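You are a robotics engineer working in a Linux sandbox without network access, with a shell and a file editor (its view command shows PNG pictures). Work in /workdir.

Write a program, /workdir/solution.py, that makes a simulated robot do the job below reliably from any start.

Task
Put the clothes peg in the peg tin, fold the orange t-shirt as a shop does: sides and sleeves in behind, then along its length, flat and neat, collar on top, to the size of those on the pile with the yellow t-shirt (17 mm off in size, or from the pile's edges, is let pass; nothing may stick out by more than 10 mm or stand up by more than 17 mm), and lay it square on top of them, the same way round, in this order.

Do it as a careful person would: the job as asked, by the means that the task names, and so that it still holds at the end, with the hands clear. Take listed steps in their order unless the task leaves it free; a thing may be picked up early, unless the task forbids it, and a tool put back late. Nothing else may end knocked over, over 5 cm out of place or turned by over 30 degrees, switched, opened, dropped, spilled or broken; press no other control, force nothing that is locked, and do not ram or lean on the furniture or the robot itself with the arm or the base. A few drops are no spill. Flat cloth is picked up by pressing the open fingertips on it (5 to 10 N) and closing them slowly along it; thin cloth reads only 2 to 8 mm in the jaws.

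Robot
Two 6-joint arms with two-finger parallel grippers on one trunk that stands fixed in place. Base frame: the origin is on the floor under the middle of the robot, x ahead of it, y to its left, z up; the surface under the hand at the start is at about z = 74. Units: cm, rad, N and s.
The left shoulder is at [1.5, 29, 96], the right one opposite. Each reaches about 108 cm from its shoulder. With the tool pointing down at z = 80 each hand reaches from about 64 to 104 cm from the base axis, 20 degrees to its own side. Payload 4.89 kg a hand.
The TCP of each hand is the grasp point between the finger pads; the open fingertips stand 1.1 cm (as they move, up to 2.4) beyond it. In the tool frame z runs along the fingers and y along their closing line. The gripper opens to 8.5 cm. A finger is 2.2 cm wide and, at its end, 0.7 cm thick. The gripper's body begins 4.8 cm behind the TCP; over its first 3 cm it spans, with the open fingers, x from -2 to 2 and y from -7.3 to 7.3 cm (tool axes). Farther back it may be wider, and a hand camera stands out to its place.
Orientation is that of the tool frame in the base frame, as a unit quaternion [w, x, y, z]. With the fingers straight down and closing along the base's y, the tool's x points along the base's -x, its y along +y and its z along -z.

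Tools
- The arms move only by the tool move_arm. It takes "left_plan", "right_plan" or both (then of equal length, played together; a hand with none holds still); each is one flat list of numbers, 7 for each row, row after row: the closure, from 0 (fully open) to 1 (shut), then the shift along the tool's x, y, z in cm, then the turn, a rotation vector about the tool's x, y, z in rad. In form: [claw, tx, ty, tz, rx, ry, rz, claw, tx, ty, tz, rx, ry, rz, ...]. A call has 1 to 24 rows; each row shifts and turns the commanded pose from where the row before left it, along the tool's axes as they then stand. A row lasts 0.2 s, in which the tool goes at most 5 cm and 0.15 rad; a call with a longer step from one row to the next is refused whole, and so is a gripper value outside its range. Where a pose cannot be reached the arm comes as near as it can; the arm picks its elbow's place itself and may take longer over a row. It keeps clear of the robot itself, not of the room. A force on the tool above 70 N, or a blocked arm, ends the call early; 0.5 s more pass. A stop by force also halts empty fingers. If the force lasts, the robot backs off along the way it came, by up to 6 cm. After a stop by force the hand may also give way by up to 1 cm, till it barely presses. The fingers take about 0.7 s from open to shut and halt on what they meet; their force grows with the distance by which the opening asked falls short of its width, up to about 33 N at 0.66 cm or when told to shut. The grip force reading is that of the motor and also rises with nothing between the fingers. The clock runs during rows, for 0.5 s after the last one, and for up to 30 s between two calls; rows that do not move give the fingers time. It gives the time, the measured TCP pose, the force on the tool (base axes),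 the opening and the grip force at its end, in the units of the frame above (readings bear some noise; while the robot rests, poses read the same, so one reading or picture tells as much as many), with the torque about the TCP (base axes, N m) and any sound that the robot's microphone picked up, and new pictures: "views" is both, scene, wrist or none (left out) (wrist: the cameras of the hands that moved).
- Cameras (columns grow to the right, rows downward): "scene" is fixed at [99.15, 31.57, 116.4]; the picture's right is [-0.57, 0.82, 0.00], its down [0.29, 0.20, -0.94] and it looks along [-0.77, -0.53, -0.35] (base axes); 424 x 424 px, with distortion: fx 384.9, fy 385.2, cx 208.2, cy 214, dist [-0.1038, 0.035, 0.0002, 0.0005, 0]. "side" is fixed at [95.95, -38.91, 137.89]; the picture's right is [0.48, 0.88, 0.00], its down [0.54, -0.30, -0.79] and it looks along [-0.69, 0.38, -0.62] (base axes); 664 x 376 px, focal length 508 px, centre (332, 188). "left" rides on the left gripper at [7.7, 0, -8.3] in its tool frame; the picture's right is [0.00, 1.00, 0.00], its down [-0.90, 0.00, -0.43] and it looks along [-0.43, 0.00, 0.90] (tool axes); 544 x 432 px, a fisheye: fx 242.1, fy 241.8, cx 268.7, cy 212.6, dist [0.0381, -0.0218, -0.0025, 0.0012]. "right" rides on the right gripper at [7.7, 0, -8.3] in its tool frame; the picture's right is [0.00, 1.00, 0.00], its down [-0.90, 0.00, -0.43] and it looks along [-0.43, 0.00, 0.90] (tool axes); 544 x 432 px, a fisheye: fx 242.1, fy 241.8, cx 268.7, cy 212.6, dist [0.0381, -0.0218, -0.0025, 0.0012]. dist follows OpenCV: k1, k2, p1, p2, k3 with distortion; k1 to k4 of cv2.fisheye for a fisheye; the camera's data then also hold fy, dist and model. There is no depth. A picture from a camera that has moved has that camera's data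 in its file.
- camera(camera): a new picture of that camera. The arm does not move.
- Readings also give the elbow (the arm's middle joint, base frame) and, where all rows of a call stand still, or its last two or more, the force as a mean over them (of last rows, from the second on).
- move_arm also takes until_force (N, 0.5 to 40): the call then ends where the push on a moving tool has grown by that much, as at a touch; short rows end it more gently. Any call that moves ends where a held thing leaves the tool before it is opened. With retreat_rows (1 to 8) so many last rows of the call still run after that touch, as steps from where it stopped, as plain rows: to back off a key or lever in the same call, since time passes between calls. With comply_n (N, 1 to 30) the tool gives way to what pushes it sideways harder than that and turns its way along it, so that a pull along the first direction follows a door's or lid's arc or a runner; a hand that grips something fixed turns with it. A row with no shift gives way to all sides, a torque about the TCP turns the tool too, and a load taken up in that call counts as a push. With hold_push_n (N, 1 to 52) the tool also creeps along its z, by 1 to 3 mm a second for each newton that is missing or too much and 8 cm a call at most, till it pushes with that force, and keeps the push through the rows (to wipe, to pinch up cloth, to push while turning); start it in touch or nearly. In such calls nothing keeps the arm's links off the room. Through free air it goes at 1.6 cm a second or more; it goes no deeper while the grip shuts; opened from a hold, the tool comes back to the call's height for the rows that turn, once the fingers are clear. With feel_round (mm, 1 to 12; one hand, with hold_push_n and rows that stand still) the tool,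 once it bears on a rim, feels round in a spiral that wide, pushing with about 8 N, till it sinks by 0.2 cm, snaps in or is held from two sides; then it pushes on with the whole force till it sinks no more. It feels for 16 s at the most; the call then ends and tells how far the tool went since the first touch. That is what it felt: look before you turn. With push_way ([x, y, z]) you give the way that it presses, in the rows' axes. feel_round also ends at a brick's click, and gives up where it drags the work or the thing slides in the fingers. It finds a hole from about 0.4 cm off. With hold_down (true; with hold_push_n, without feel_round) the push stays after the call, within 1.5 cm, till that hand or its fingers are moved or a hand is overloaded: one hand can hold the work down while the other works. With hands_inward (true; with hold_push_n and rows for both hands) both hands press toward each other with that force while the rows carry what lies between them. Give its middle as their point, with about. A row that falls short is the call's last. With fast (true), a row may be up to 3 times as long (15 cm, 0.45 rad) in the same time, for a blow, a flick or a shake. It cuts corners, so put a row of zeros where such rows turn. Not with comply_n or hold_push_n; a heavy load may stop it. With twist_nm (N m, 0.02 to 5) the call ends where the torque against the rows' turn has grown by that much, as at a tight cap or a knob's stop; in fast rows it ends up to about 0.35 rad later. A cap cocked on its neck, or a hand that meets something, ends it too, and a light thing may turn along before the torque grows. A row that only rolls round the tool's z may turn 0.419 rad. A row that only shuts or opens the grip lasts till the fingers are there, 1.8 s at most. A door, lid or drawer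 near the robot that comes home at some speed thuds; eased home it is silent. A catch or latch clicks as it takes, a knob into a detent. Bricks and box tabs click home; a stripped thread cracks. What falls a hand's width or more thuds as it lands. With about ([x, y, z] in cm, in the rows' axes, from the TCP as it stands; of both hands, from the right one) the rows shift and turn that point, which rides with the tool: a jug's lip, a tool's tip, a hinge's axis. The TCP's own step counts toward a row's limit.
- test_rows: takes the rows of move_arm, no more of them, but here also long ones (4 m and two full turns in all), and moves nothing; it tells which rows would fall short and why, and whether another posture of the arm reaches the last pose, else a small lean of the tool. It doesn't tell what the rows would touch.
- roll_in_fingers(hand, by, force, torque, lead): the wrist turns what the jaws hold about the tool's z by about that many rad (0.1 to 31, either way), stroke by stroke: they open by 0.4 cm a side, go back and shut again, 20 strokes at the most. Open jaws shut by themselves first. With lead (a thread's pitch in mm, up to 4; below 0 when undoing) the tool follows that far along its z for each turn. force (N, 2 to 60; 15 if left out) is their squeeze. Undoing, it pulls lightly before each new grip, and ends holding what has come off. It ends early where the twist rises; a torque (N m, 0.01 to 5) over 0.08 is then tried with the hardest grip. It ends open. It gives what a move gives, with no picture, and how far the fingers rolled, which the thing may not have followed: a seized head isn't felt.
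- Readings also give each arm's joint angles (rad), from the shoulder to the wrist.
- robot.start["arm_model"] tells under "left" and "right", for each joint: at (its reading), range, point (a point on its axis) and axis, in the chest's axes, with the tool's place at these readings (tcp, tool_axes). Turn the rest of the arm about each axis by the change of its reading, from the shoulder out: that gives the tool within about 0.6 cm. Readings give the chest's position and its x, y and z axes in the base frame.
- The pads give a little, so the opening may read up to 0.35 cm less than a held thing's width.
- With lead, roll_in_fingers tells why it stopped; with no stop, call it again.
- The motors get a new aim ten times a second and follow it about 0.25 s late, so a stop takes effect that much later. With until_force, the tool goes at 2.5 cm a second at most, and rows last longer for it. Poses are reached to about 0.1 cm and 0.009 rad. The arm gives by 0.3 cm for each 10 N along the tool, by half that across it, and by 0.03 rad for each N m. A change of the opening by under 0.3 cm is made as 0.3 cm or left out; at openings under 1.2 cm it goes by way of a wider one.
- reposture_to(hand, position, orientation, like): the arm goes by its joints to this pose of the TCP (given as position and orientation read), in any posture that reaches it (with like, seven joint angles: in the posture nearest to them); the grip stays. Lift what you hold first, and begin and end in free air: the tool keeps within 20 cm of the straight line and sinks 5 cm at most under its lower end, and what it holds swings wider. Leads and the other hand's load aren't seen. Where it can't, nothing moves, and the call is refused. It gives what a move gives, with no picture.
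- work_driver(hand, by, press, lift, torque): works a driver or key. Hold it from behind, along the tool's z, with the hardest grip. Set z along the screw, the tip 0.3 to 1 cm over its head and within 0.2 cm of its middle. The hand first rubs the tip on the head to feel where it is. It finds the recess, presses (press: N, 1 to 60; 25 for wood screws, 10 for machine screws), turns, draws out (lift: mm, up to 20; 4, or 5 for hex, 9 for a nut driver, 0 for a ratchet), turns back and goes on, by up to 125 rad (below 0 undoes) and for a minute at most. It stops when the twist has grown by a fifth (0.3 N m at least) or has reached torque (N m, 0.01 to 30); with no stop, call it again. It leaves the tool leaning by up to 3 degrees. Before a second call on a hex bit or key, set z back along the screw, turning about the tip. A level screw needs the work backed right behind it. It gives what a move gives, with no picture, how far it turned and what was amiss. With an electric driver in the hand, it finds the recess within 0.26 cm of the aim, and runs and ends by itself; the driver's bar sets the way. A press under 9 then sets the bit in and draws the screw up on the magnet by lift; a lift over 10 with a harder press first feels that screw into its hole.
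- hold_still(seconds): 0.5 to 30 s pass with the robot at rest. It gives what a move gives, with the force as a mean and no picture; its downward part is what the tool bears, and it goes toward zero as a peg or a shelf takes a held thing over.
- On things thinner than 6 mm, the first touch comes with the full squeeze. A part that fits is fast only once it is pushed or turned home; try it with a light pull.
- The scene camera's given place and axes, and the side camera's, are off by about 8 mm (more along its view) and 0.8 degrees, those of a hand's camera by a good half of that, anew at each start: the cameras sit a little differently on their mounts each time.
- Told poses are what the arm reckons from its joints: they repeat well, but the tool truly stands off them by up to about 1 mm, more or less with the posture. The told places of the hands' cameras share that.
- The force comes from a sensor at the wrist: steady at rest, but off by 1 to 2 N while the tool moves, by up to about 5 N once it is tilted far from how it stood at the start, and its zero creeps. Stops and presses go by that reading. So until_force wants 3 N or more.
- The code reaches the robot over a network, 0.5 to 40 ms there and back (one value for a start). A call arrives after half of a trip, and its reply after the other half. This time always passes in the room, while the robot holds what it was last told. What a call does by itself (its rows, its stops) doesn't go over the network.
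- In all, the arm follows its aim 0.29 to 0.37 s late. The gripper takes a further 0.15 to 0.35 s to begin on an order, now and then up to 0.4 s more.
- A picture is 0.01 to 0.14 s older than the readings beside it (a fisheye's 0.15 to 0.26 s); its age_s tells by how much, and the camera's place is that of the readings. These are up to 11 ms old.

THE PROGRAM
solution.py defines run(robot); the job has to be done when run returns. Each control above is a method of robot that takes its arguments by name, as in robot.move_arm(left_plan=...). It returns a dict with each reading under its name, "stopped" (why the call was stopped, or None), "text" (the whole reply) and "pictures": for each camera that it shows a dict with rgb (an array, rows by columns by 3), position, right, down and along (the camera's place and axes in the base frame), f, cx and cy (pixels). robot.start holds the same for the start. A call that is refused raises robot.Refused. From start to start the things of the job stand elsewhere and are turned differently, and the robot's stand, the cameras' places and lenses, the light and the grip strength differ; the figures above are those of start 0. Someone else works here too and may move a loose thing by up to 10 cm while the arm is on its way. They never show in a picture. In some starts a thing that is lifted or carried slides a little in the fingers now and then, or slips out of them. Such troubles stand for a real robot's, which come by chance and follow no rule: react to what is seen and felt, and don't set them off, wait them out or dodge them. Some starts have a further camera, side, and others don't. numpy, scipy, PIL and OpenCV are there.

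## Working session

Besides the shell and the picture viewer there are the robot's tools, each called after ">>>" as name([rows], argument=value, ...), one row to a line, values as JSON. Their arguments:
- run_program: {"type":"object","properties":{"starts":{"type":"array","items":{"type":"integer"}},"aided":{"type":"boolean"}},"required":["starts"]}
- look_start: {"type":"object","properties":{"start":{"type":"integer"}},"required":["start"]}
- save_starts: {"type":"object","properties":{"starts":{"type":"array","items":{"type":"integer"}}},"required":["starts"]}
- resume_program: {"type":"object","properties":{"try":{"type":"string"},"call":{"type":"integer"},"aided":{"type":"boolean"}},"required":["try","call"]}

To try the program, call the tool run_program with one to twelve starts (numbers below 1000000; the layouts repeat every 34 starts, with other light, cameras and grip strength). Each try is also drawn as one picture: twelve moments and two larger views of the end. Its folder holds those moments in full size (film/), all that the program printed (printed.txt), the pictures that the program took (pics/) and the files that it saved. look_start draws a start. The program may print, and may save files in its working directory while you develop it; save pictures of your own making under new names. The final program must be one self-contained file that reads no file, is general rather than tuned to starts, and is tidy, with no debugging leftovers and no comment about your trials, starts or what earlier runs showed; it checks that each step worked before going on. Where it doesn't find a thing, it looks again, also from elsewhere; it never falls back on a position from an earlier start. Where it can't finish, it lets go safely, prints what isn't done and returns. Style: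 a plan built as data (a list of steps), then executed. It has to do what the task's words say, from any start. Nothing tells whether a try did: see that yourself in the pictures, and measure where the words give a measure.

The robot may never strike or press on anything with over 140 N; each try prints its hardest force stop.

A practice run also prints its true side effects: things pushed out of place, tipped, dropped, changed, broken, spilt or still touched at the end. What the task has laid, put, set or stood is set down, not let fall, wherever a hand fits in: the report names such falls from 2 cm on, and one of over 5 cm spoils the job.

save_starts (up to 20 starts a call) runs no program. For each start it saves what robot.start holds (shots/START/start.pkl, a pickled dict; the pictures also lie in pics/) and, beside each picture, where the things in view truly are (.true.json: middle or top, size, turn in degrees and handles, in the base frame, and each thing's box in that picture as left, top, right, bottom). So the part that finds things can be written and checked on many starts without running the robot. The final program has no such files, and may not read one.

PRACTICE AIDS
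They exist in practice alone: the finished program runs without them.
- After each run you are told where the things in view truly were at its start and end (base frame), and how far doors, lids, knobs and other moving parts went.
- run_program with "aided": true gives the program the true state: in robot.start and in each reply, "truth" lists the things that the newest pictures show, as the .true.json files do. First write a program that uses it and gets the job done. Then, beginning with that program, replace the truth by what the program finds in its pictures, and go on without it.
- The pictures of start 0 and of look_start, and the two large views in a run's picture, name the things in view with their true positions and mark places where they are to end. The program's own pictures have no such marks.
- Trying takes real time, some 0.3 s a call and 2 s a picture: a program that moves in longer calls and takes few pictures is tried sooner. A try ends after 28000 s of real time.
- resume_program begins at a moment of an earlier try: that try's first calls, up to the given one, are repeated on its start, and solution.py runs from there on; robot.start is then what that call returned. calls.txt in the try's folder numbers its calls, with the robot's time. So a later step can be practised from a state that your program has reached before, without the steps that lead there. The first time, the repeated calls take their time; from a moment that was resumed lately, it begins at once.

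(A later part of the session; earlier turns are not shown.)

View /workdir/dev/m.jpg

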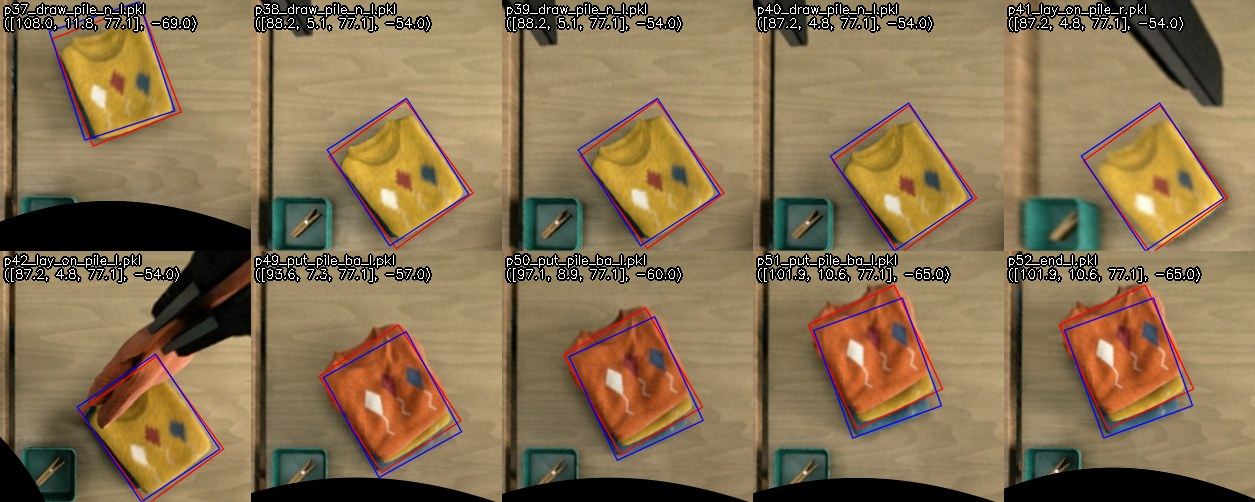

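```bash
cd /workdir && wc -l src/*.py && cat src/a_arms.py
```

```text
  272 src/a_arms.py
  193 src/b_pictures.py
  205 src/c_finding.py
  132 src/d_handling.py
  150 src/e_table.py
  510 src/f_steps.py
 1462 total
"""Puts the clothes peg in its tin, folds the orange t-shirt as a shop does and lays it on the pile.

Lengths are in cm and in the base frame; angles are in degrees unless said otherwise.
"""
import itertools
import re
from collections import namedtuple
from functools import partial

import cv2
import numpy as np
from scipy import ndimage, optimize
from scipy.spatial.transform import Rotation

TABLE = 74.0
UP = np.array([0.0, 0.0, 1.0])


class Trouble(Exception):
    """A step did not work out."""


class Missed(Trouble):
    """A step did not get hold of the cloth, which lies as it did."""


# ---------------------------------------------------------------- geometry

def norm(v):
    return np.linalg.norm(v, axis=-1)


def unit(v):
    return np.asarray(v, float) / (norm(v)[..., None] + 1e-12)


def heading(degrees):
    return np.array([np.cos(np.radians(degrees)), np.sin(np.radians(degrees))])


def bearing(v):
    return np.degrees(np.arctan2(v[1], v[0]))


def across(v):
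    """The level vector turned a quarter to the left."""
    return np.array([-v[1], v[0]])


def wrap(degrees):
    return (degrees + 180.0) % 360.0 - 180.0


def at(xy, z):
    return np.array([xy[0], xy[1], z], float)


def turned(rotvec):
    return Rotation.from_rotvec(rotvec).as_matrix()


def spaced(corners, step):
    """Points along a line through the corners, about a step apart."""
    corners = np.asarray(corners, float)
    return np.vstack([np.linspace(a, b, max(1, round(norm(b - a) / step)), endpoint=False)
                      for a, b in zip(corners, corners[1:])] + [corners[-1:]])


def mirrored(half):
    """The whole of an outline from its left half."""
    half = np.asarray(half, float)
    return np.vstack([half, half[::-1] * (1, -1)])


class Frame:
    """A place and a direction on the table; its coordinates run ahead and to the left."""

    def __init__(self, origin, angle):
        self.origin, self.angle = np.asarray(origin, float), wrap(angle)
        self.ahead = heading(angle)
        self.left = across(self.ahead)

    def world(self, local):
        return self.origin + np.asarray(local, float) @ [self.ahead, self.left]

    def local(self, xy):
        return (np.asarray(xy, float) - self.origin) @ np.transpose([self.ahead, self.left])

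    def moved(self, ahead, left=0.0, turn=0.0):
        return Frame(self.world((ahead, left)), self.angle + turn)


# ---------------------------------------------------------------- the arms

HANDS = ("left", "right")
SIDE = {"left": 1, "right": -1}
OTHER = {"left": "right", "right": "left"}
SHOULDER = {"left": np.array([6.0, 42.0, 96.0]), "right": np.array([6.0, -42.0, 96.0])}
UPPER_ARM, FOREARM, WRIST_OFFSET, WRIST_LINK, HAND_LENGTH = 42.5, 39.2, 13.4, 10.0, 24.2
FINGER_TIP = 2.4                          # how far the nearly shut fingertips stand beyond the TCP
CAMERA = np.array([7.7, 0.0, -10.7])      # from the fingertips, in the tool's axes
FULL_OPENING = 8.5
HELD = 0.1                                # the least opening that tells of something in the jaws
ROW_SHIFT, ROW_TURN, ROWS_PER_CALL = 4.8, 0.145, 24
BALL_RADII = np.array([1.8, 1.5, 3.0, 4.0, 4.0, 4.0, *[4.2] * 9, 6.0, *[7.5] * 6])

# Spare reach, wrist roll, the wrist's distance from the nearer shoulder's axis, and balls that cover camera, hand and arm.
Posture = namedtuple("Posture", "spare roll room balls")


def pointing_down(yaw):
    """Tool axes with the fingers down; at yaw 0 they close along y and the camera is on the robot's side."""
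    return turned(np.radians(yaw) * UP) @ np.diag([-1.0, 1.0, -1.0])


def leaned(axes, degrees, toward):
    """The tool's axes with the fingers swung toward a level direction."""
    return turned(np.multiply.outer(np.radians(degrees), (toward[1], -toward[0], 0.0))) @ axes


def yaw_of(axes):
    """The yaw that the tool has once it is stood upright."""
    slant = norm(axes[:2, 2])
    upright = leaned(axes, -np.degrees(np.arctan2(slant, -axes[2, 2])), unit(axes[:2, 2]))
    return bearing(-upright[:2, 0])


def outward_of(hand, xy):
    return unit(xy[:2] - SHOULDER[hand][:2])


def posture(hand, tip, axes):
    """How the arm stands at a pose, or at each of an array of poses."""
    def between(a, b, shares):
        return [a + share * (b - a) for share in shares]

    wrist = tip - (HAND_LENGTH + FINGER_TIP) * axes[..., 2]
    spoke = wrist - SHOULDER[hand]
    pan = np.arctan2(spoke[..., 1], spoke[..., 0]) + SIDE[hand] * np.arcsin(np.minimum(1, WRIST_OFFSET / norm(spoke[..., :2])))
    out = np.stack([np.cos(pan), np.sin(pan), 0 * pan], -1)
    inward = SIDE[hand] * np.cross(out, UP)
    link = unit(SIDE[hand] * np.cross(inward, axes[..., 2]))
    inner = wrist - WRIST_LINK * link
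    forearm_end = inner - WRIST_OFFSET * inward
    chord = forearm_end - SHOULDER[hand]
    foot = np.minimum((UPPER_ARM ** 2 - FOREARM ** 2) / norm(chord) + norm(chord), 2 * UPPER_ARM)[..., None] / 2
    elbow = SHOULDER[hand] + foot * unit(chord) + np.sqrt(UPPER_ARM ** 2 - foot ** 2) * SIDE[hand] * np.cross(inward, unit(chord))
    balls = [tip + axes @ CAMERA, *between(tip, wrist, (0.11, 0.3, 0.45, 0.64, 0.83)), *between(wrist, inner, (0, 0.5, 1)),
             *between(inner, forearm_end, (0.5, 1)), *between(forearm_end, elbow, (0.2, 0.4, 0.6, 0.8, 1)),
             *between(elbow + WRIST_OFFSET * inward, SHOULDER[hand] + WRIST_OFFSET * inward, np.linspace(0, 1, 6))]
    roll = np.arctan2(-(link * axes[..., 1]).sum(-1), -(link * axes[..., 0]).sum(-1))
    room = np.min([norm((wrist - shoulder)[..., :2]) for shoulder in SHOULDER.values()], 0)
    return Posture(UPPER_ARM + FOREARM - norm(chord), np.degrees(roll), room, np.stack(balls, -2))


def gap(first, second):
    """The clear distance between two arms, given by their balls."""
    return (norm(first[..., :, None, :] - second[..., None, :, :]) - BALL_RADII[:, None] - BALL_RADII).min((-1, -2))


def strain(hand, xy, closing=None):
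    """About how many tens of degrees the hand has to lean to work at places; to pinch it leans only across its closing line."""
    spokes = xy - SHOULDER[hand][:2]
    gain = 6.0 if closing is None else 1.0 + 3.3 * np.abs(spokes @ across(closing)) / norm(spokes)
    cramp = np.maximum(0, 42 - norm(spokes)) / 6 + np.maximum(0, 40 - norm(xy - SHOULDER[OTHER[hand]][:2])) / 4
    return np.maximum(0, norm(spokes) - 88) / gain + cramp


def reachable(hand, tip, axes):
    """The pose with the tool leaned as little as it takes to keep the arm from stretching or cramping."""
    tried = leaned(axes, sorted(range(74, -75, -2), key=abs), outward_of(hand, tip))
    arm = posture(hand, tip, tried)
    fine = tried[(arm.spare >= 1.8) & (arm.room >= 33)]
    if not len(fine):
        raise Trouble(f"the {hand} hand does not reach {np.round(tip)}")
    return tip + UP * norm(fine[0][:2, 2]), fine[0]


class Arms:
    """Moves the fingertips of one or both hands through points of the base frame."""

    def __init__(self, robot):
        self.robot = robot
        self.reading = robot.start
        self.aim = {hand: self.measured(hand) for hand in HANDS}
        self.opening = {hand: self.width(hand) if self.width(hand) > 1.4 else 0.0 for hand in HANDS}

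    def measured(self, hand):
        w, x, y, z = self.reading[hand + "_orientation"]
        axes = Rotation.from_quat([x, y, z, w]).as_matrix()
        return np.array(self.reading[hand + "_position"]) + FINGER_TIP * axes[:, 2], axes

    def tip(self, hand):
        return self.aim[hand][0]

    def axes(self, hand):
        return self.aim[hand][1]

    def width(self, hand):
        return self.reading[hand + "_gripper_width"]

    def holds(self, hand):
        return self.opening[hand] == 0 and self.width(hand) >= HELD

    def force(self, hand):
        return np.array(self.reading.get(hand + "_mean force", self.reading[hand + "_force"]))

    def move(self, paths, step=ROW_SHIFT, rest=0, **options):
        """Plays, for each hand, a list of (tip, axes, opening); what is None or left out stays as it is."""
        states = {hand: [(*self.aim[hand], self.opening[hand])] for hand in paths}
        for points in zip(*paths.values()):
            legs = {}
            for hand, point in zip(paths, points):
                start = states[hand][-1]
                goal = [old if new is None else new for old, new in zip(start, (*point, None, None, None))]
                legs[hand] = (start, goal, Rotation.from_matrix(start[1].T @ goal[1]).as_rotvec())
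            count = int(np.ceil(max(max((norm(b[0] - a[0]) + FINGER_TIP * norm(turn[:2])) / step, norm(turn) / ROW_TURN, 1)
                                    for a, b, turn in legs.values())))
            for hand, (a, b, turn) in legs.items():
                states[hand] += [(a[0] + s * (b[0] - a[0]), a[1] @ turned(s * turn), a[2] + s * (b[2] - a[2]))
                                 for s in np.arange(1, count + 1) / count]
        self.play({hand: chain + chain[-1:] * rest for hand, chain in states.items()}, **options)

    def play(self, states, patience=3, **options):
        """Sends the states after the first as rows; where a call ends early for a harmless reason, the arms go on from there."""
        done = min(ROWS_PER_CALL, *(len(chain) - 1 for chain in states.values()))
        plans = {hand + "_plan": [float(v) for a, b in zip(chain, chain[1:done + 1]) for v in self.row(a, b)]
                 for hand, chain in states.items()}
        try:
            self.reading = self.robot.move_arm(**plans, **options)
        except self.robot.Refused as refusal:
            raise Trouble(f"a move was refused: {refusal}")
        stopped = self.reading["stopped"]
        early = re.search(r"(stopped in|out of reach).*?row (\d+)", self.reading["text"])
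        if early:
            done, patience = min(done, int(early[2])), patience - 1
        for hand, chain in states.items():
            self.aim[hand], self.opening[hand] = self.measured(hand) if stopped or early else chain[done][:2], chain[done][2]
        if stopped and "until_force" in options:
            return
        nothing_lost = all(self.opening[hand] > 0 or self.holds(hand) for hand in states)
        if stopped and not ("left the tool" in stopped and nothing_lost):
            raise Trouble(f"a move ended early: {stopped}")
        if patience < 0 or any(norm(self.tip(hand) - chain[done][0]) > 5 for hand, chain in states.items()):
            raise Trouble("the arms do not get where they should")
        later = {hand: chain[done + 1:] for hand, chain in states.items()}
        if any(later.values()):
            self.move(later, patience=patience, **options)

    @staticmethod
    def row(a, b):
        shift = (b[0] - FINGER_TIP * b[1][:, 2]) - (a[0] - FINGER_TIP * a[1][:, 2])
        closure = np.clip(1 - b[2] / FULL_OPENING, 0, 1)
        return [closure, *(a[1].T @ shift), *Rotation.from_matrix(a[1].T @ b[1]).as_rotvec()]

    def travel(self, goals, **options):
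        """Takes hands through free air to (tip, axes, opening), rolling the way that their wrists allow."""
        paths = {}
        for hand, (tip, axes, *opening) in goals.items():
            here, there = self.aim[hand], (tip, axes)
            roll = posture(hand, *there).roll - posture(hand, *here).roll
            turn = wrap(yaw_of(axes) - yaw_of(here[1]))
            turn += 360 * round((roll - turn) / 360)
            middle = (here[0] + tip) / 2
            middle[2] = max(middle[2], min(max(here[0][2], tip[2]), TABLE + 17))
            slant = (here[1][:2, 2] + axes[:2, 2]) / 2
            halfway = leaned(pointing_down(yaw_of(here[1]) + turn / 2), np.degrees(np.arcsin(norm(slant))), unit(slant))
            paths[hand] = [(*reachable(hand, middle, halfway), *opening), there]
        self.move(paths, **options)

    def picture(self, hand):
        return self.robot.camera(camera=hand)["pictures"][hand]
```

```bash
cd /workdir && cat src/b_pictures.py src/c_finding.py
```

```text
# ---------------------------------------------------------------- pictures

class Grid:
    """A square patch of the table as an image: rows run along x, columns along y."""

    def __init__(self, centre, radius, per_cm):
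        self.origin = np.asarray(centre, float)[:2] - radius
        self.per_cm = per_cm
        self.size = int(2 * radius * per_cm) + 1
        self.places = self.xy(np.moveaxis(np.indices((self.size, self.size)), 0, -1))

    def xy(self, cells):
        return self.origin + np.asarray(cells, float) / self.per_cm

    def sample(self, image, xy, outside=0.0):
        cells = (np.reshape(xy, (-1, 2)) - self.origin).T * self.per_cm
        return ndimage.map_coordinates(image, cells, output=float, order=1, cval=outside).reshape(np.shape(xy)[:-1])

    def morphed(self, mask, operation, cm):
        side = 2 * int(round(cm * self.per_cm)) + 1
        return cv2.morphologyEx(mask.astype(np.uint8), operation, cv2.getStructuringElement(cv2.MORPH_ELLIPSE, (side, side))) > 0

    def opened(self, mask, cm):
        return self.morphed(mask, cv2.MORPH_OPEN, cm)

    def grown(self, mask, cm):
        return self.morphed(mask, cv2.MORPH_DILATE, cm)

    def usual(self, image, cm):
        """The median of what lies within so many cm."""
        coarse = ndimage.median_filter(image[::self.per_cm, ::self.per_cm], 2 * int(cm) + 1)
        return cv2.resize(coarse, image.shape)

    def depth(self, mask):
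        """The distance to the mask's outline, above zero inside it."""
        return (ndimage.distance_transform_edt(mask) - ndimage.distance_transform_edt(~mask) + 0.5 - mask) / self.per_cm

    def area(self, mask):
        return mask.sum() / self.per_cm ** 2

    def blobs(self, mask, least):
        """The connected parts of at least so many square cm, with their holes filled."""
        labels, _ = ndimage.label(mask)
        sizes = np.bincount(labels.ravel())[1:]
        return [ndimage.binary_fill_holes(labels == i + 1) for i in np.flatnonzero(sizes >= least * self.per_cm ** 2)]

    def outline(self, mask):
        """The mask's outline, anticlockwise."""
        contours, _ = cv2.findContours(mask.astype(np.uint8), cv2.RETR_EXTERNAL, cv2.CHAIN_APPROX_NONE)
        return self.xy(max(contours, key=len)[:, 0, ::-1])


class View:
    """A picture of a hand camera, with the error of its mount (shift and turn, in its own axes) taken out."""

    def __init__(self, picture, mount, opening=FULL_OPENING):
        self.picture, self.opening = picture, opening
        told = np.array([picture["right"], picture["down"], picture["along"]], float).T
        self.position = np.array(picture["position"]) + told @ mount[:3]
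        self.axes = told @ turned(mount[3:])

    def plan(self, grid, z):
        """The picture as seen from straight above on the level z, and where neither lens rim nor gripper hides it."""
        p, k = self.picture, self.picture["dist"]
        x, y, depth = np.moveaxis((np.insert(grid.places, 2, z, 2) - self.position) @ self.axes, -1, 0)
        radius = np.hypot(x, y) + 1e-9
        angle = np.minimum(np.arctan2(radius, depth), 1.5)
        scale = angle * np.polyval([k[3], k[2], k[1], k[0], 1.0], angle ** 2) / radius
        right, down = np.float32(p["f"] * x * scale), np.float32(p["fy"] * y * scale)
        image = cv2.remap(p["rgb"], right + np.float32(p["cx"]), down + np.float32(p["cy"]), cv2.INTER_LINEAR)
        aside = np.abs(right)
        fingers = (down > 26) & (aside > 8.6 * self.opening if self.opening > 2 else (aside < 65) | (down > 45 + 0.55 * aside))
        return image, (np.hypot(right, down) < 262) & (down > 2 - p["cy"]) & (down < 135) & ~fingers

    def onto(self, points, z):
        """Where the rays through points meet the level z."""
        rays = points - self.position
        return self.position[:2] + rays[..., :2] * (z - self.position[2]) / rays[..., 2:]


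def grain_matches(grid, first, second):
    """Spots of the table's grain in two plans: where each shows them, and how sharply in each direction."""
    (a, a_valid), (b, b_valid) = first, second
    half, search = int(3.5 * grid.per_cm), int(2.2 * grid.per_cm)
    rim = half + search
    usable = ndimage.minimum_filter(a_valid & b_valid, 2 * half + 1)
    for r, c in itertools.product(range(rim, grid.size - rim, half), repeat=2):
        if not usable[r, c]:
            continue
        score = cv2.matchTemplate(b[r - rim:r + rim + 1, c - rim:c + rim + 1],
                                  a[r - half:r + half + 1, c - half:c + half + 1], cv2.TM_CCOEFF_NORMED)
        i, j = np.unravel_index(score.argmax(), score.shape)
        if score[i, j] < 0.55 or min(i, j) == 0 or max(i, j) == 2 * search:
            continue
        s = score[i - 1:i + 2, j - 1:j + 2].astype(float)
        twist = (s[0, 2] + s[2, 0] - s[0, 0] - s[2, 2]) / 4
        bend = np.array([[2 * s[1, 1] - s[0, 1] - s[2, 1], twist], [twist, 2 * s[1, 1] - s[1, 0] - s[1, 2]]])
        if np.linalg.eigvalsh(bend)[0] > 0.002:
            fine = np.linalg.solve(bend, [s[2, 1] - s[0, 1], s[1, 2] - s[1, 0]]) / 2
            yield grid.xy((r, c)), grid.xy(fine + (r + i - search, c + j - search)), np.linalg.cholesky(bend).T


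def calibrated_mounts(pictures, centre):
    """The errors of both hand cameras' mounts that make their (hand, picture) of the table agree."""
    grid = Grid(centre, 38, 4)
    views, plans = [View(picture, np.zeros(6)) for _, picture in pictures], []
    for view in views:
        image, valid = view.plan(grid, TABLE)
        grey = np.log(image.astype(np.float32).mean(2) + 8)
        detail = cv2.GaussianBlur(grey, (0, 0), 0.8) - cv2.GaussianBlur(grey, (0, 0), 4)
        steep = norm(grid.places - view.position[:2]) < 1.1 * (view.position[2] - TABLE)
        plans.append((np.clip(detail, -0.05, 0.05), valid & steep))
    pairs = []
    for pair in itertools.combinations(range(len(views)), 2):
        found = [np.array(part) for part in zip(*grain_matches(grid, plans[pair[0]], plans[pair[1]]))]
        if found:
            rays = [(np.insert(xy, 2, TABLE, 1) - views[k].position) @ views[k].axes for k, xy in zip(pair, found)]
            pairs.append((pair, rays, found[2]))

    def misfit(values):
        mounts = dict(zip(HANDS, values.reshape(2, 6)))
        trial = [View(picture, mounts[hand]) for hand, picture in pictures]
        parts = [0.02 * values / np.tile([0.5, 0.5, 0.5, 0.01, 0.01, 0.01], 2)]
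        for pair, rays, weight in pairs:
            a, b = (trial[k].onto(trial[k].position + ray @ trial[k].axes.T, TABLE) for k, ray in zip(pair, rays))
            parts.append(np.einsum("nij,nj->ni", weight, a - b).ravel())
        return np.concatenate(parts)

    values = np.zeros(12)
    for scale in (0.2, 0.06, 0.02):
        values = optimize.least_squares(misfit, values, loss="cauchy", f_scale=scale, x_scale="jac", max_nfev=25).x
    return dict(zip(HANDS, values.reshape(2, 6)))


def tints(image):
    """Redness, yellowness and brightness, on a logarithmic scale."""
    red, green, blue = np.moveaxis(np.log(cv2.GaussianBlur(image.astype(np.float32), (0, 0), 0.7) + 6), -1, 0)
    return np.stack([red - green, green - blue, green], -1)


class Colours:
    """How the colours of a view's plan differ from those of the bare table, whose front edge is given."""

    def __init__(self, view, edge, grid, z):
        wide = Grid(view.position, 32, 1)
        image, valid = view.plan(wide, TABLE)
        tint = tints(image)[valid & (edge.local(wide.places)[..., 0] > 1)]
        wood = tint[(np.abs(tint[:, :2] - (0.13, 0.33)) < (0.23, 0.33)).all(1) & (tint[:, 2] > 3.8)]
        image, self.valid = view.plan(grid, z)
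        reference = np.median(wood, 0) if len(wood) > 50 else (0.15, 0.3, 5.0)
        self.red, self.yellow, self.light = np.moveaxis(tints(image) - reference, -1, 0)
        self.orange = np.minimum(self.red - 0.5 * self.yellow, self.red + 0.05)
        self.on_table = edge.local(grid.places)[..., 0] > 0.3
        self.view, self.edge, self.grid, self.z = view, edge, grid, z

    def cloth(self):
        """All that is orange, even where glare pales it; its blurred rim counts from half of the strength nearby."""
        faint = self.valid & (self.orange > np.where(self.on_table, 0.065, 0.2))
        nearby = ndimage.maximum_filter(self.orange, int(1.6 * self.grid.per_cm))
        rim = self.grid.grown(self.grid.opened(~faint, 0.6), 0.5)
        return self.grid.opened(faint & ~(rim & (self.orange < 0.45 * nearby)), 0.2)

    def yellow_cloth(self):
        return self.valid & (self.yellow > 0.38) & (self.orange < -0.1)

    def green(self):
        return self.valid & (self.red < -0.33) & (self.yellow > -0.45) & (self.yellow > 0.6 * self.red)

    def white_or_blue(self):
        return self.valid & (self.red < 0.08) & (self.yellow < -0.08)

    def bare(self):
        return (self.red > -0.22) & (self.yellow < 0.42) & (self.light > -1.35) & (self.orange < 0.17)

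    def plain(self):
        """What has the table's colour and does not stand out from its surroundings."""
        layers = ((self.red, 0.1), (self.yellow, 0.13), (self.light, 0.45))
        return np.all([np.abs(layer - self.grid.usual(layer, 5)) < most for layer, most in layers], 0) & self.bare()


def height_map(views, grid, levels):
    """For each place, the level at which two views of the cloth's weave agree best."""
    def blurred(image, cm):
        return cv2.GaussianBlur(image, (0, 0), cm * grid.per_cm)

    def weave(view, z):
        grey = np.log(view.plan(grid, z)[0].astype(np.float32).mean(2) + 8)
        detail = blurred(grey, 0.08) - blurred(grey, 0.5)
        return detail / np.sqrt(blurred(detail ** 2, 0.5) + 1e-5)

    return levels[np.argmax([blurred(weave(views[0], z) * weave(views[1], z), 0.9) for z in levels], 0)]


# ---------------------------------------------------------------- finding things

# The flat shirt: ahead from the middle of its neck toward the hem, and to the left.
SHIRT_LENGTH, BODY_HALF = 42.6, 16.0
NECK_POINT, SHOULDER_POINT, CUFF_TOP, CUFF_BOTTOM, ARMPIT = np.array(
    [(-1.6, 5.5), (2.7, 13.5), (8.5, 23.0), (16.3, 20.0), (15.8, 15.7)])
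SHIRT_OUTLINE = mirrored([(0, 0), NECK_POINT, SHOULDER_POINT, CUFF_TOP, CUFF_BOTTOM, ARMPIT, (SHIRT_LENGTH, BODY_HALF)])
# A folded shirt: ahead from its middle toward the collar, and to the left, in halves of its length and width.
FOLDED_OUTLINE = mirrored([(0.88, 0), (0.91, 0.35), (1.0, 0.57), (0.87, 0.68), (0.8, 1.0), (-0.9, 0.95), (-0.98, 0.85), (-1.0, 0)])

TIN_SIDE = 11.0

Pile = namedtuple("Pile", "frame length width top")


class Shape:
    """The orange shirt's silhouette on the table."""

    def __init__(self, colours, mask):
        self.grid, self.table_edge, self.mask = colours.grid, colours.edge, mask
        self.depths = self.grid.depth(mask)
        self.outline = self.grid.outline(mask)
        self.centre = self.grid.places[mask].mean(0)
        self.face_up = self.grid.area(self.grid.opened(mask & colours.white_or_blue(), 0.3)) > 4

    def on_table(self, frame, model):
        """Those of the points given in a frame at which the cloth would not hang over the table's edge."""
        return model[self.table_edge.local(frame.world(model))[:, 0] > 1.5]

    def depth(self, xy):
        return self.grid.sample(self.depths, xy, -10.0)

    def edge(self, start, direction):
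        """The last of the cloth along a ray."""
        points = start + np.arange(0, 30, 0.1)[:, None] * direction
        inside = np.flatnonzero(self.depth(points) > 0)
        if not len(inside):
            raise Trouble("the shirt does not lie where it should")
        return points[inside[-1]]

    def fitted(self, frame, model):
        """The frame, moved so that points given in it lie on the outline, and how far inside each then is."""
        def misfit(change):
            return self.depth(frame.moved(*change).world(model))

        change = np.zeros(3)
        for scale in (2.0, 0.4):
            change = optimize.least_squares(misfit, change, loss="cauchy", f_scale=scale, x_scale=(1, 1, 3)).x
        return frame.moved(*change), misfit(change)


def find_shirt(colours, near):
    """The orange thing nearest to a place, or None."""
    grid = colours.grid
    blobs = [blob for blob in grid.blobs(colours.cloth(), 70) if np.percentile(colours.orange[blob], 80) > 0.15]
    if not blobs:
        return None
    return Shape(colours, min(blobs, key=lambda blob: np.percentile(norm(grid.places[blob] - near), 20)))


def find_edge(views, shirt):
    """The table's front edge: a frame on it whose ahead points into the table."""
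    grid = Grid(shirt - (18, 0), 36, 4)
    steps = []
    for view in views:
        image, valid = view.plan(grid, TABLE)
        step = ndimage.gaussian_filter(tints(image) * (3, 2, 1), (1.2, 2, 0), order=(1, 0, 0))
        steps.append(np.where(ndimage.minimum_filter(valid, 7), np.minimum(norm(step), 0.06), np.nan))
    steps = np.ma.masked_invalid(steps)
    agreed = steps.sum(0).filled(0) / np.maximum(steps.count(0), 4)
    line = spaced([(0, -30), (0, 30)], 0.5)
    frames = [Frame(shirt, angle).moved(-back) for angle in np.arange(-12, 12.1, 1) for back in np.arange(10, 50, 0.25)]
    strengths = np.percentile(grid.sample(agreed, np.array([frame.world(line) for frame in frames])), 30, axis=1)
    backs = np.array([frame.local(shirt)[0] for frame in frames])
    nearest = backs[strengths > 0.62 * strengths.max()].min()
    return frames[np.argmax(strengths * (backs < nearest + 2.5))]


def find_tin(colours):
    """A frame on the middle of the green tin, along one of its sides, or None."""
    for blob in colours.grid.blobs(colours.green(), 25):
        middle, sides, angle = cv2.minAreaRect(np.float32(colours.grid.places[blob]))
        if 8.5 < min(sides) and max(sides) < 18:
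            return Frame(middle, angle)
    return None


def find_peg(plans, near):
    """A frame on the peg, ahead along it, or None: a short bar, yellower than the table, with plain table on three sides."""
    grid = plans[0].grid
    tans, others = [], []
    for colours in plans:
        shirt = grid.grown(grid.opened(colours.cloth(), 1.3), 0.5)
        other = ~(colours.on_table & colours.bare()) & ~shirt
        tan = np.clip(colours.yellow - grid.usual(colours.yellow, 4.5), 0, 0.2)
        tans.append(np.where(colours.valid, tan * ~shirt * (np.abs(colours.orange) < 0.2) * (colours.light > -1.5), np.nan))
        others.append(np.where(colours.valid, np.where(other, 0.2, tan * ~shirt), np.nan))
    tan, other = (np.float32(np.ma.masked_invalid(layers).mean(0).filled(unseen)) for layers, unseen in ((tans, 0), (others, 0.2)))
    likely = np.exp(-(norm(grid.places - near) / 30) ** 2)
    patch = Grid((0, 0), 8, grid.per_cm)

    def mean(image, part):
        return cv2.filter2D(image, -1, np.float32(part / part.sum()))

    best, peg = 0.0, None
    for angle in range(-90, 90, 5):
        along, aside = np.moveaxis(Frame((0, 0), angle).local(patch.places), -1, 0)
        round_it = [(np.abs(along) < 4) & (np.abs(way * aside - 2.4) < 0.9) for way in (1, -1)]
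        round_it += [(np.abs(way * along - 6) < 1.5) & (np.abs(aside) < 1) for way in (1, -1)]
        second = np.sort([mean(other, part) for part in round_it], 0)[2]
        contrast = mean(tan, (np.abs(along) < 3.8) & (np.abs(aside) < 0.9)) - 1.5 * second
        score = contrast * likely * (contrast > 0.07)
        if score.max() > best:
            best, peg = score.max(), Frame(grid.places[np.unravel_index(score.argmax(), score.shape)], angle)
    return peg


def find_pile(plans, known=None):
    """The yellow shirt on its pile, ahead toward its collar, or None; a known pile gives its size and height."""
    sights, guess = [], None
    for colours in plans:
        grid = colours.grid
        mask = max(grid.blobs(colours.yellow_cloth(), 40), key=np.sum, default=None)
        if mask is None:
            continue
        hidden = grid.grown(~colours.valid | grid.opened(colours.cloth(), 1.8), 0.8)
        outline = grid.outline(mask)[::3]
        sights.append((colours.view, np.insert(outline[grid.sample(hidden, outline, 1) < 0.5], 2, colours.z, 1)))
        if guess is None or grid.area(mask) > guess[0]:
            guess = grid.area(mask), grid.places[mask].mean(0)
    if sum(len(points) for _, points in sights) < 40:
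        return None
    model = Grid((0, 0), 20, 10)
    usual, firmness = np.array([21.8, 17.9, TABLE + 3.9] if known is None else known[1:]), np.array([3, 3, 12])
    inside = np.zeros((model.size, model.size), np.uint8)
    cv2.fillPoly(inside, [np.int32(np.round((FOLDED_OUTLINE * usual[:2] / 2 - model.origin) * model.per_cm))[:, ::-1]], 1)
    depths = model.depth(inside > 0)

    def misfit(values):
        points = np.vstack([view.onto(seen, values[5] - 0.8) for view, seen in sights])
        local = Frame(values[:2], values[2]).local(points) * usual[:2] / values[3:5]
        return np.append(model.sample(depths, local, -8.0), (values[3:] - usual) * (firmness if known is None else 30))

    starts = [(*guess[1], angle) for angle in range(0, 360, 45)]
    if known is not None:
        starts = [(*known.frame.origin, known.frame.angle), (*guess[1], known.frame.angle)]
    fit = min((optimize.least_squares(misfit, (*start, *usual), loss="soft_l1", f_scale=0.2, x_scale=(1, 1, 5, 1, 1, 1))
               for start in starts), key=lambda fit: fit.cost)
    if np.median(np.abs(fit.fun)) > 0.4:
        return None
    return Pile(Frame(fit.x[:2], fit.x[2]), *fit.x[3:])


def has_corners(shape, hem, slack):
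    return shape.depth(hem.world([(0, BODY_HALF), (0, -BODY_HALF)])).min() > -slack


def find_hem(shape):
    """A frame on the middle of the hem, ahead out of the shirt, or None: a straight end between two square corners."""
    model = spaced([(-10, BODY_HALF), (0, BODY_HALF), (0, -BODY_HALF), (-10, -BODY_HALF)], 1.0)
    corners = cv2.approxPolyDP(np.float32(shape.outline), 1.2, True)[:, 0]
    best, hem = 0.55, None
    for a, b in zip(corners, np.roll(corners, -1, 0)):
        if norm(b - a) > 12:
            side = Frame((a + b) / 2, bearing(b - a) - 90)
            spare = abs(BODY_HALF - norm(b - a) / 2)
            for shift in (0, spare, -spare):
                frame, misfit = shape.fitted(side.moved(0, shift), model)
                close = np.exp(-(misfit / 2.0) ** 2)
                score = min(close[:8].mean(), close[-8:].mean()) * close[8:-8].mean()
                if score > best and has_corners(shape, frame, 2.0):
                    best, hem = score, frame
    return hem


def find_flat_shirt(shape):
    """The frame of the shirt if it lies open from hem to neck, else None."""
    hem = find_hem(shape)
    if hem is None:
        return None
    body = spaced([(22, BODY_HALF), (SHIRT_LENGTH, BODY_HALF), (SHIRT_LENGTH, -BODY_HALF), (22, -BODY_HALF)], 2.0)
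    neck = spaced(mirrored([(0, 0), NECK_POINT, (NECK_POINT + SHOULDER_POINT) / 2])[[2, 1, 0, 4, 3]], 0.7)
    frame = hem.moved(-SHIRT_LENGTH)
    frame, misfit = shape.fitted(frame, shape.on_table(frame, np.vstack([body, neck])))
    has_shoulders = (shape.depth(frame.world(shape.on_table(frame, spaced([(5, 11), (5, -11)], 2)))) > 0).all()
    fits = np.percentile(np.abs(misfit), 85) < 1.6
    return frame if fits and has_shoulders and has_corners(shape, frame.moved(SHIRT_LENGTH), 3.0) else None


def straightened(shape, frame, stations):
    """The frame, moved onto the middle line of a folded shirt, whose sides are taken at stations along it."""
    for _ in range(2):
        middles = [np.mean([frame.local(shape.edge(frame.world((s, 0)), way * frame.left))[1] for way in (1, -1)])
                   for s in stations]
        slope, offset = np.polyfit(stations, middles, 1)
        frame = frame.moved(0, offset, np.degrees(np.arctan(slope)))
    return frame


def half_widths(shape, frame, stations, ways=(1, -1)):
    """How far the cloth reaches to the left (1) and to the right (-1) at stations along a frame."""
    return np.array([[way * frame.local(shape.edge(frame.world((s, 0)), way * frame.left))[1] for way in ways]
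                     for s in stations])
```

```bash
cd /workdir && cat src/d_handling.py src/e_table.py
```

```text
# ---------------------------------------------------------------- handling cloth

# One fingertip stands on the cloth at the anchor; the other comes from outward of it and sweeps the cloth's end up to it.
# Of the two ways round that the hand can do so, the one nearer to yaw is preferred.
Bite = namedtuple("Bite", "anchor outward yaw")


def ways_to_bite(hand, bite):
    """Efforts, tool axes and balls of the easiest poses in reach whose fingertips are level and close about along outward."""
    leans, efforts, axes = np.arange(-40, 41, 4), [], []
    for swerve, flip in itertools.product(range(-40, 41, 8), (90, -90)):
        yaw = bearing(bite.outward) + flip
        efforts.extend(leans ** 2 / 20 + swerve ** 2 / 10 + 0.1 * abs(wrap(yaw - bite.yaw)))
        axes.extend(leaned(pointing_down(yaw + swerve), leans, heading(yaw + swerve)))
    efforts, axes = np.array(efforts), np.array(axes)
    arm = posture(hand, at(bite.anchor + 1.5 * bite.outward, TABLE + 3.5), axes)
    ways = np.flatnonzero((arm.spare >= 1.6) & (np.abs(arm.roll) < 155) & (arm.room > 31))
    if not len(ways):
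        raise Trouble(f"the {hand} hand cannot pinch at {np.round(bite.anchor)}")
    ways = ways[np.argsort(efforts[ways])[:200]]
    return efforts[ways], axes[ways], arm.balls[ways]


def easiest_axes(bites):
    """For each hand, the tool axes for its bite; two hands keep clear of each other."""
    efforts, axes, balls = zip(*(ways_to_bite(hand, bite) for hand, bite in bites.items()))
    chosen = [0]
    if len(bites) == 2:
        both = np.where([gap(left, balls[1]) > 1.8 for left in balls[0]], efforts[0][:, None] + efforts[1], np.inf)
        if np.isinf(both.min()):
            raise Trouble("the hands are in each other's way")
        chosen = np.unravel_index(both.argmin(), both.shape)
    return {hand: ways[index] for hand, ways, index in zip(bites, axes, chosen)}


def sweep_up(arms, bites, axes, opening, thickness, push):
    """Presses the open fingertips on the cloth and closes them along it."""
    spots, sweeps = {}, {}
    for hand, bite in bites.items():
        closing, pointing = axes[hand][:2, 1], axes[hand][:2, 2]
        sweeps[hand] = closing * np.sign(closing @ bite.outward)
        spots[hand] = at(bite.anchor + sweeps[hand] * opening / 2 + unit(pointing) * min(0.8, 3 * norm(pointing)),
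                         TABLE + thickness + 1.1 * norm(pointing))
    arms.travel({hand: (*reachable(hand, spots[hand] + 7 * UP, axes[hand]), opening) for hand in bites})
    arms.move({hand: [(spots[hand] + 3.5 * UP, axes[hand])] for hand in bites}, rest=1)
    unloaded = {hand: arms.force(hand)[2] for hand in bites}
    arms.move({hand: [(spots[hand] - 0.1 * UP,)] for hand in bites}, step=0.5, until_force=6)
    for _ in range(16):
        felt = {hand: arms.force(hand)[2] - unloaded[hand] for hand in bites}
        if all(abs(force - push) < 1.8 for force in felt.values()):
            break
        arms.move({hand: [(arms.tip(hand) + UP * (-0.25 if force < 1 else min((force - push) / 28, 0.5)),)]
                   for hand, force in felt.items()}, rest=1)
    rise = 0.02 * opening + 0.006 * opening ** 2   # the fingertips reach farther as they close
    widths = [*np.linspace(opening, 1.3, max(2, round(opening / 0.8)))[1:], 0.0]
    arms.move({hand: [(arms.tip(hand) + (1 - width / opening) * at(-sweeps[hand] * (opening - 0.3) / 2, rise), None, width)
                      for width in widths] for hand in bites}, rest=3)


def pinch(arms, bites, opening, thickness=0.2):
    """Takes the cloth; a hand that closes on nothing tries once more, wider and firmer."""
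    axes = easiest_axes(bites)
    sweep_up(arms, bites, axes, opening, thickness, 4.5)
    again = {hand: bite._replace(anchor=bite.anchor - 0.5 * bite.outward) for hand, bite in bites.items() if not arms.holds(hand)}
    if again:
        let_go(arms, dict.fromkeys(again, (0, 0)))
        sweep_up(arms, again, axes, opening + 1.2, thickness, 6.5)
    if not all(map(arms.holds, bites)):
        let_go(arms, {hand: 1.5 * bite.outward for hand, bite in bites.items()})
        raise Missed("the fingers did not get the cloth")


def check_held(arms, hands):
    for hand in hands:
        if not arms.holds(hand):
            raise Trouble(f"the cloth has slipped from the {hand} hand")


def let_go(arms, brushes, opening=2.6, rise=0.0):
    """Opens the fingers and takes them away, first by a level brush that lays the pinched end of the cloth down."""
    starts = {hand: arms.tip(hand) + UP * abs(arms.axes(hand)[2, 1]) * opening / 2 for hand in brushes}
    arms.move({hand: [(starts[hand], None, opening)] for hand in brushes})
    arms.move({hand: [reachable(hand, starts[hand] + at(brush, z - norm(arms.axes(hand)[:2, 2])), arms.axes(hand))
                      for z in (rise, 7)] for hand, brush in brushes.items()}, step=3)


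def bar_poses(frame, z, half, yaws, clear=2.2):
    """The poses of both hands at the ends of a level bar; their fingers point inward as far as the arms need."""
    for inward in range(0, 37, 3):
        poses = [reachable(hand, at(frame.world((0, SIDE[hand] * half)), z),
                           leaned(pointing_down(yaws[hand] + frame.angle), inward, -SIDE[hand] * frame.left))
                 for hand in HANDS]
        if gap(*(posture(hand, *pose).balls for hand, pose in zip(HANDS, poses))) > clear:
            return poses
    raise Trouble("the hands are in each other's way")


class Span:
    """Both hands as they hold the cloth: the two ends of a level bar, which is moved by a frame on its middle."""

    def __init__(self, arms):
        left, right = (arms.tip(hand)[:2] for hand in HANDS)
        self.arms, self.z = arms, arms.tip("left")[2]
        self.frame = Frame((left + right) / 2, bearing(left - right) - 90)
        self.half = norm(left - right) / 2
        self.yaws = {hand: yaw_of(arms.axes(hand)) - self.frame.angle for hand in HANDS}

    def move(self, stations, **options):
        """Goes through a list of (frame, height), turning by small steps."""
        path = []
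        for frame, z in stations:
            turn = wrap(frame.angle - self.frame.angle)
            for share in np.linspace(0, 1, int(abs(turn) / 15) + 2)[1:]:
                between = Frame(self.frame.origin + share * (frame.origin - self.frame.origin), self.frame.angle + share * turn)
                path.append(bar_poses(between, self.z + share * (z - self.z), self.half, self.yaws))
            self.frame, self.z = frame, z
        self.arms.move(dict(zip(HANDS, zip(*path))), **options)
        check_held(self.arms, HANDS)

    def tauten(self, most, pull=1.2):
        """Takes the hands apart till the cloth between them pulls, or to a half spacing of most."""
        def tension():
            self.move([(self.frame, self.z)], rest=2)
            return (self.arms.force("right") - self.arms.force("left"))[:2] @ self.frame.left / 2

        slack = tension()
        while self.half < most:
            self.half += 0.3
            if tension() - slack > pull:
                break


# ---------------------------------------------------------------- the work table

AHEAD, ASIDE = (1, 0), (0, 1)

# One of the hands has to get to the point, and to pinch there along closing unless that is None.
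Task = namedtuple("Task", "hands point closing")
# Both hands have to get, at once, so far ahead, so far to their sides and so high over the table.
Hold = namedtuple("Hold", "ahead aside height closing", defaults=[None])


def can_hold(frame, holds):
    cameras_outward = {hand: -90 * SIDE[hand] for hand in HANDS}
    try:
        return all(bar_poses(frame.moved(hold.ahead), TABLE + hold.height, hold.aside, cameras_outward, 5.0) for hold in holds)
    except Trouble:
        return False


class Bench:
    """The arms with their cameras, and what they have found out about the table."""

    def __init__(self, robot):
        self.arms = Arms(robot)
        self.mounts = {hand: np.zeros(6) for hand in HANDS}
        self.shirt = np.mean([self.arms.tip(hand)[:2] for hand in HANDS], 0)   # where it was last seen or laid
        self.edge = Frame(self.shirt - (22, 0), 0)
        self.peg = self.tin = self.pile = None
        self.pile_home = None                                                  # where the pile stood, if it had to be moved
        self.axis = None                                                       # the shirt's frame, once it lies flat
        self.area = self.free = None                                           # a grid, and where it shows nothing in the way
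        self.refuge = self.shirt, 10                                           # where to set down what is held, and from how high
        self.last_look = None, None

    def view(self, hand):
        return View(self.arms.picture(hand), self.mounts[hand], self.arms.width(hand))

    def colours(self, view, grid, z):
        return Colours(view, self.edge, grid, z)

    def parked(self, hand, target):
        """A pose off to the hand's own side, out of the other's way and view."""
        y = SIDE[hand] * max(SIDE[hand] * target[1] + 42, 16)
        return reachable(hand, at((np.clip(target[0] - 10, 48, 62), y), TABLE + 30), pointing_down(-15 * SIDE[hand]))

    def look(self, hand, target, height=48, yaw=0, opening=FULL_OPENING, park=True):
        """A view from so high over the target, or from as near to that as the arm gets."""
        if park and norm(self.arms.tip(OTHER[hand])[:2] - self.arms.tip(hand)[:2]) < 25:
            self.arms.travel({each: self.parked(each, self.arms.tip(hand)[:2] + (0, -20 * SIDE[each])) for each in HANDS})
        outward = outward_of(hand, target)
        for back in sorted(range(-30, 70, 3), key=abs):
            axes = leaned(pointing_down(yaw), np.degrees(np.arctan2(back, height)), outward)
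            tip = at(target - back * outward - 0.15 * height * heading(yaw), TABLE + height) - axes @ CAMERA
            arm = posture(hand, tip, axes)
            if arm.spare > 1.8 and arm.room > 33 and abs(arm.roll) < 165:
                break
        else:
            raise Trouble(f"the {hand} camera does not get over {np.round(target)}")
        goals = {hand: (tip, axes, opening)}
        if park:
            goals[OTHER[hand]] = self.parked(OTHER[hand], target)
        self.arms.travel(goals, rest=1)
        return self.view(hand)

    def nearer_hand(self, xy):
        return min(HANDS, key=lambda hand: norm(xy - SHOULDER[hand][:2]))

    def search(self, finder, near, what, height=48, hand=None):
        """What a finder makes of a view near a place; where it finds nothing, it gets views from elsewhere."""
        for offset, yaw in (((0, 0), 0), ((0, 0), 70), ((0, 16), 0), ((0, -16), 0), ((14, 0), 0), ((-10, 0), -70)):
            target = near + offset
            found = finder(self.look(hand or self.nearer_hand(target), target, height, yaw))
            if found is not None:
                return found
            height, hand = 48, None
        raise Trouble(f"the {what} is not to be seen")

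    def see_shirt(self, z=TABLE + 0.4):
        """The whole of the shirt's silhouette on a level; a new view is taken unless the arms stand as at the last one."""
        def finder(view):
            colours = self.colours(view, Grid(self.shirt, 40, 5), z)
            shape = find_shirt(colours, self.shirt)
            if shape is not None:
                self.shirt = shape.centre
                if not (colours.grid.grown(shape.mask, 0.6) & ~colours.valid).any():
                    self.last_look = self.arms.reading, view
                    return shape
            return None

        reading, view = self.last_look
        hand = "right" if z < TABLE + 3 else None
        return reading is self.arms.reading and finder(view) or self.search(finder, self.shirt, "orange shirt", 50, hand)

    def pile_in(self, view):
        return find_pile([self.colours(view, Grid(self.pile.frame.origin, 32, 6), self.pile.top - 0.8)], self.pile)

    def see_pile(self):
        self.pile = self.search(self.pile_in, self.pile.frame.origin, "pile", 42)

    def beside_things(self, margin):
        """The part of the area that is clear of the pile and the tin by a margin."""
        things = ((self.pile.frame, (self.pile.length / 2, self.pile.width / 2)), (self.tin, (TIN_SIDE / 2,) * 2))
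        return np.all([(np.abs(frame.local(self.area.places)) - half).max(-1) > margin for frame, half in things], 0)

    def map_table(self, views):
        """Notes where most views show the table bare, but for the things of the job."""
        self.area = Grid(self.edge.world((25, -5)), 70, 2)
        seen, taken = np.zeros((2, self.area.size, self.area.size))
        for view in views:
            colours = self.colours(view, self.area, TABLE)
            steep = norm(self.area.places - view.position[:2]) < 1.25 * (view.position[2] - TABLE)
            shown = steep & colours.on_table & ~self.area.grown(~colours.valid, 1)
            shirt = find_shirt(colours, self.shirt)
            seen += shown
            taken += shown & ~colours.plain() & (shirt is None or ~self.area.grown(shirt.mask, 3))
        self.free = (seen > 0) & ~self.area.opened(taken > 0.45 * seen, 0.3)
        self.free |= ~self.beside_things(3) | (norm(self.area.places - self.peg.origin) < 7)

    def room_for(self, footprint, tasks, holds, angles, edge_gaps, brushed=()):
        """The frame in which the hands work best and a footprint lies best on the bare table.

        The footprint, and what the cloth brushes on its way there, are given by their left halves."""
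        def filled(half):
            return np.vstack([spaced(half, 4) * (1, share) for share in np.linspace(-1, 1, 9)])

        footprint, swept = filled(footprint), np.vstack([filled(footprint), filled(brushed or footprint)])
        tasks = tasks + [Task([hand], (hold.ahead, SIDE[hand] * hold.aside), hold.closing) for hold in holds for hand in HANDS]
        clearance = self.area.depth(self.free & self.beside_things(0) | (self.edge.local(self.area.places)[..., 0] < 1))
        origins = self.edge.world(list(itertools.product(range(-8, 30), range(-50, 30))))
        costs = np.zeros((len(angles), len(origins)))
        for cost, angle in zip(costs, angles):
            turn = Frame((0, 0), self.edge.angle + angle)
            points = origins[:, None] + turn.world(footprint)
            gaps = self.edge.local(points)[..., 0].min(1)
            cost += 4 * np.maximum(0, 3 - self.area.sample(clearance, origins[:, None] + turn.world(swept)).min(1)) ** 2
            cost += 1.5 * (gaps - np.clip(gaps, *edge_gaps)) ** 2 + 0.0006 * (angle - angles[0]) ** 2
            cost += 0.001 * norm(points.mean(1) - self.shirt) ** 2
            for hands, point, closing in tasks:
                places, line = origins + turn.world(point), None if closing is None else turn.world(closing)
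                lean = np.min([strain(hand, places, line) for hand in hands], 0)
                cost += lean ** 2 + 40 * np.maximum(0, lean - 3.6) ** 2
        for _ in range(200):
            i, j = np.unravel_index(costs.argmin(), costs.shape)
            frame = Frame(origins[j], self.edge.angle + angles[i])
            if can_hold(frame, holds):
                self.refuge = frame.world(footprint.mean(0)), 48
                return frame
            costs[i, norm(origins - origins[j]) < 2.1] = np.inf
        raise Trouble("there is no room for the shirt within reach")
```

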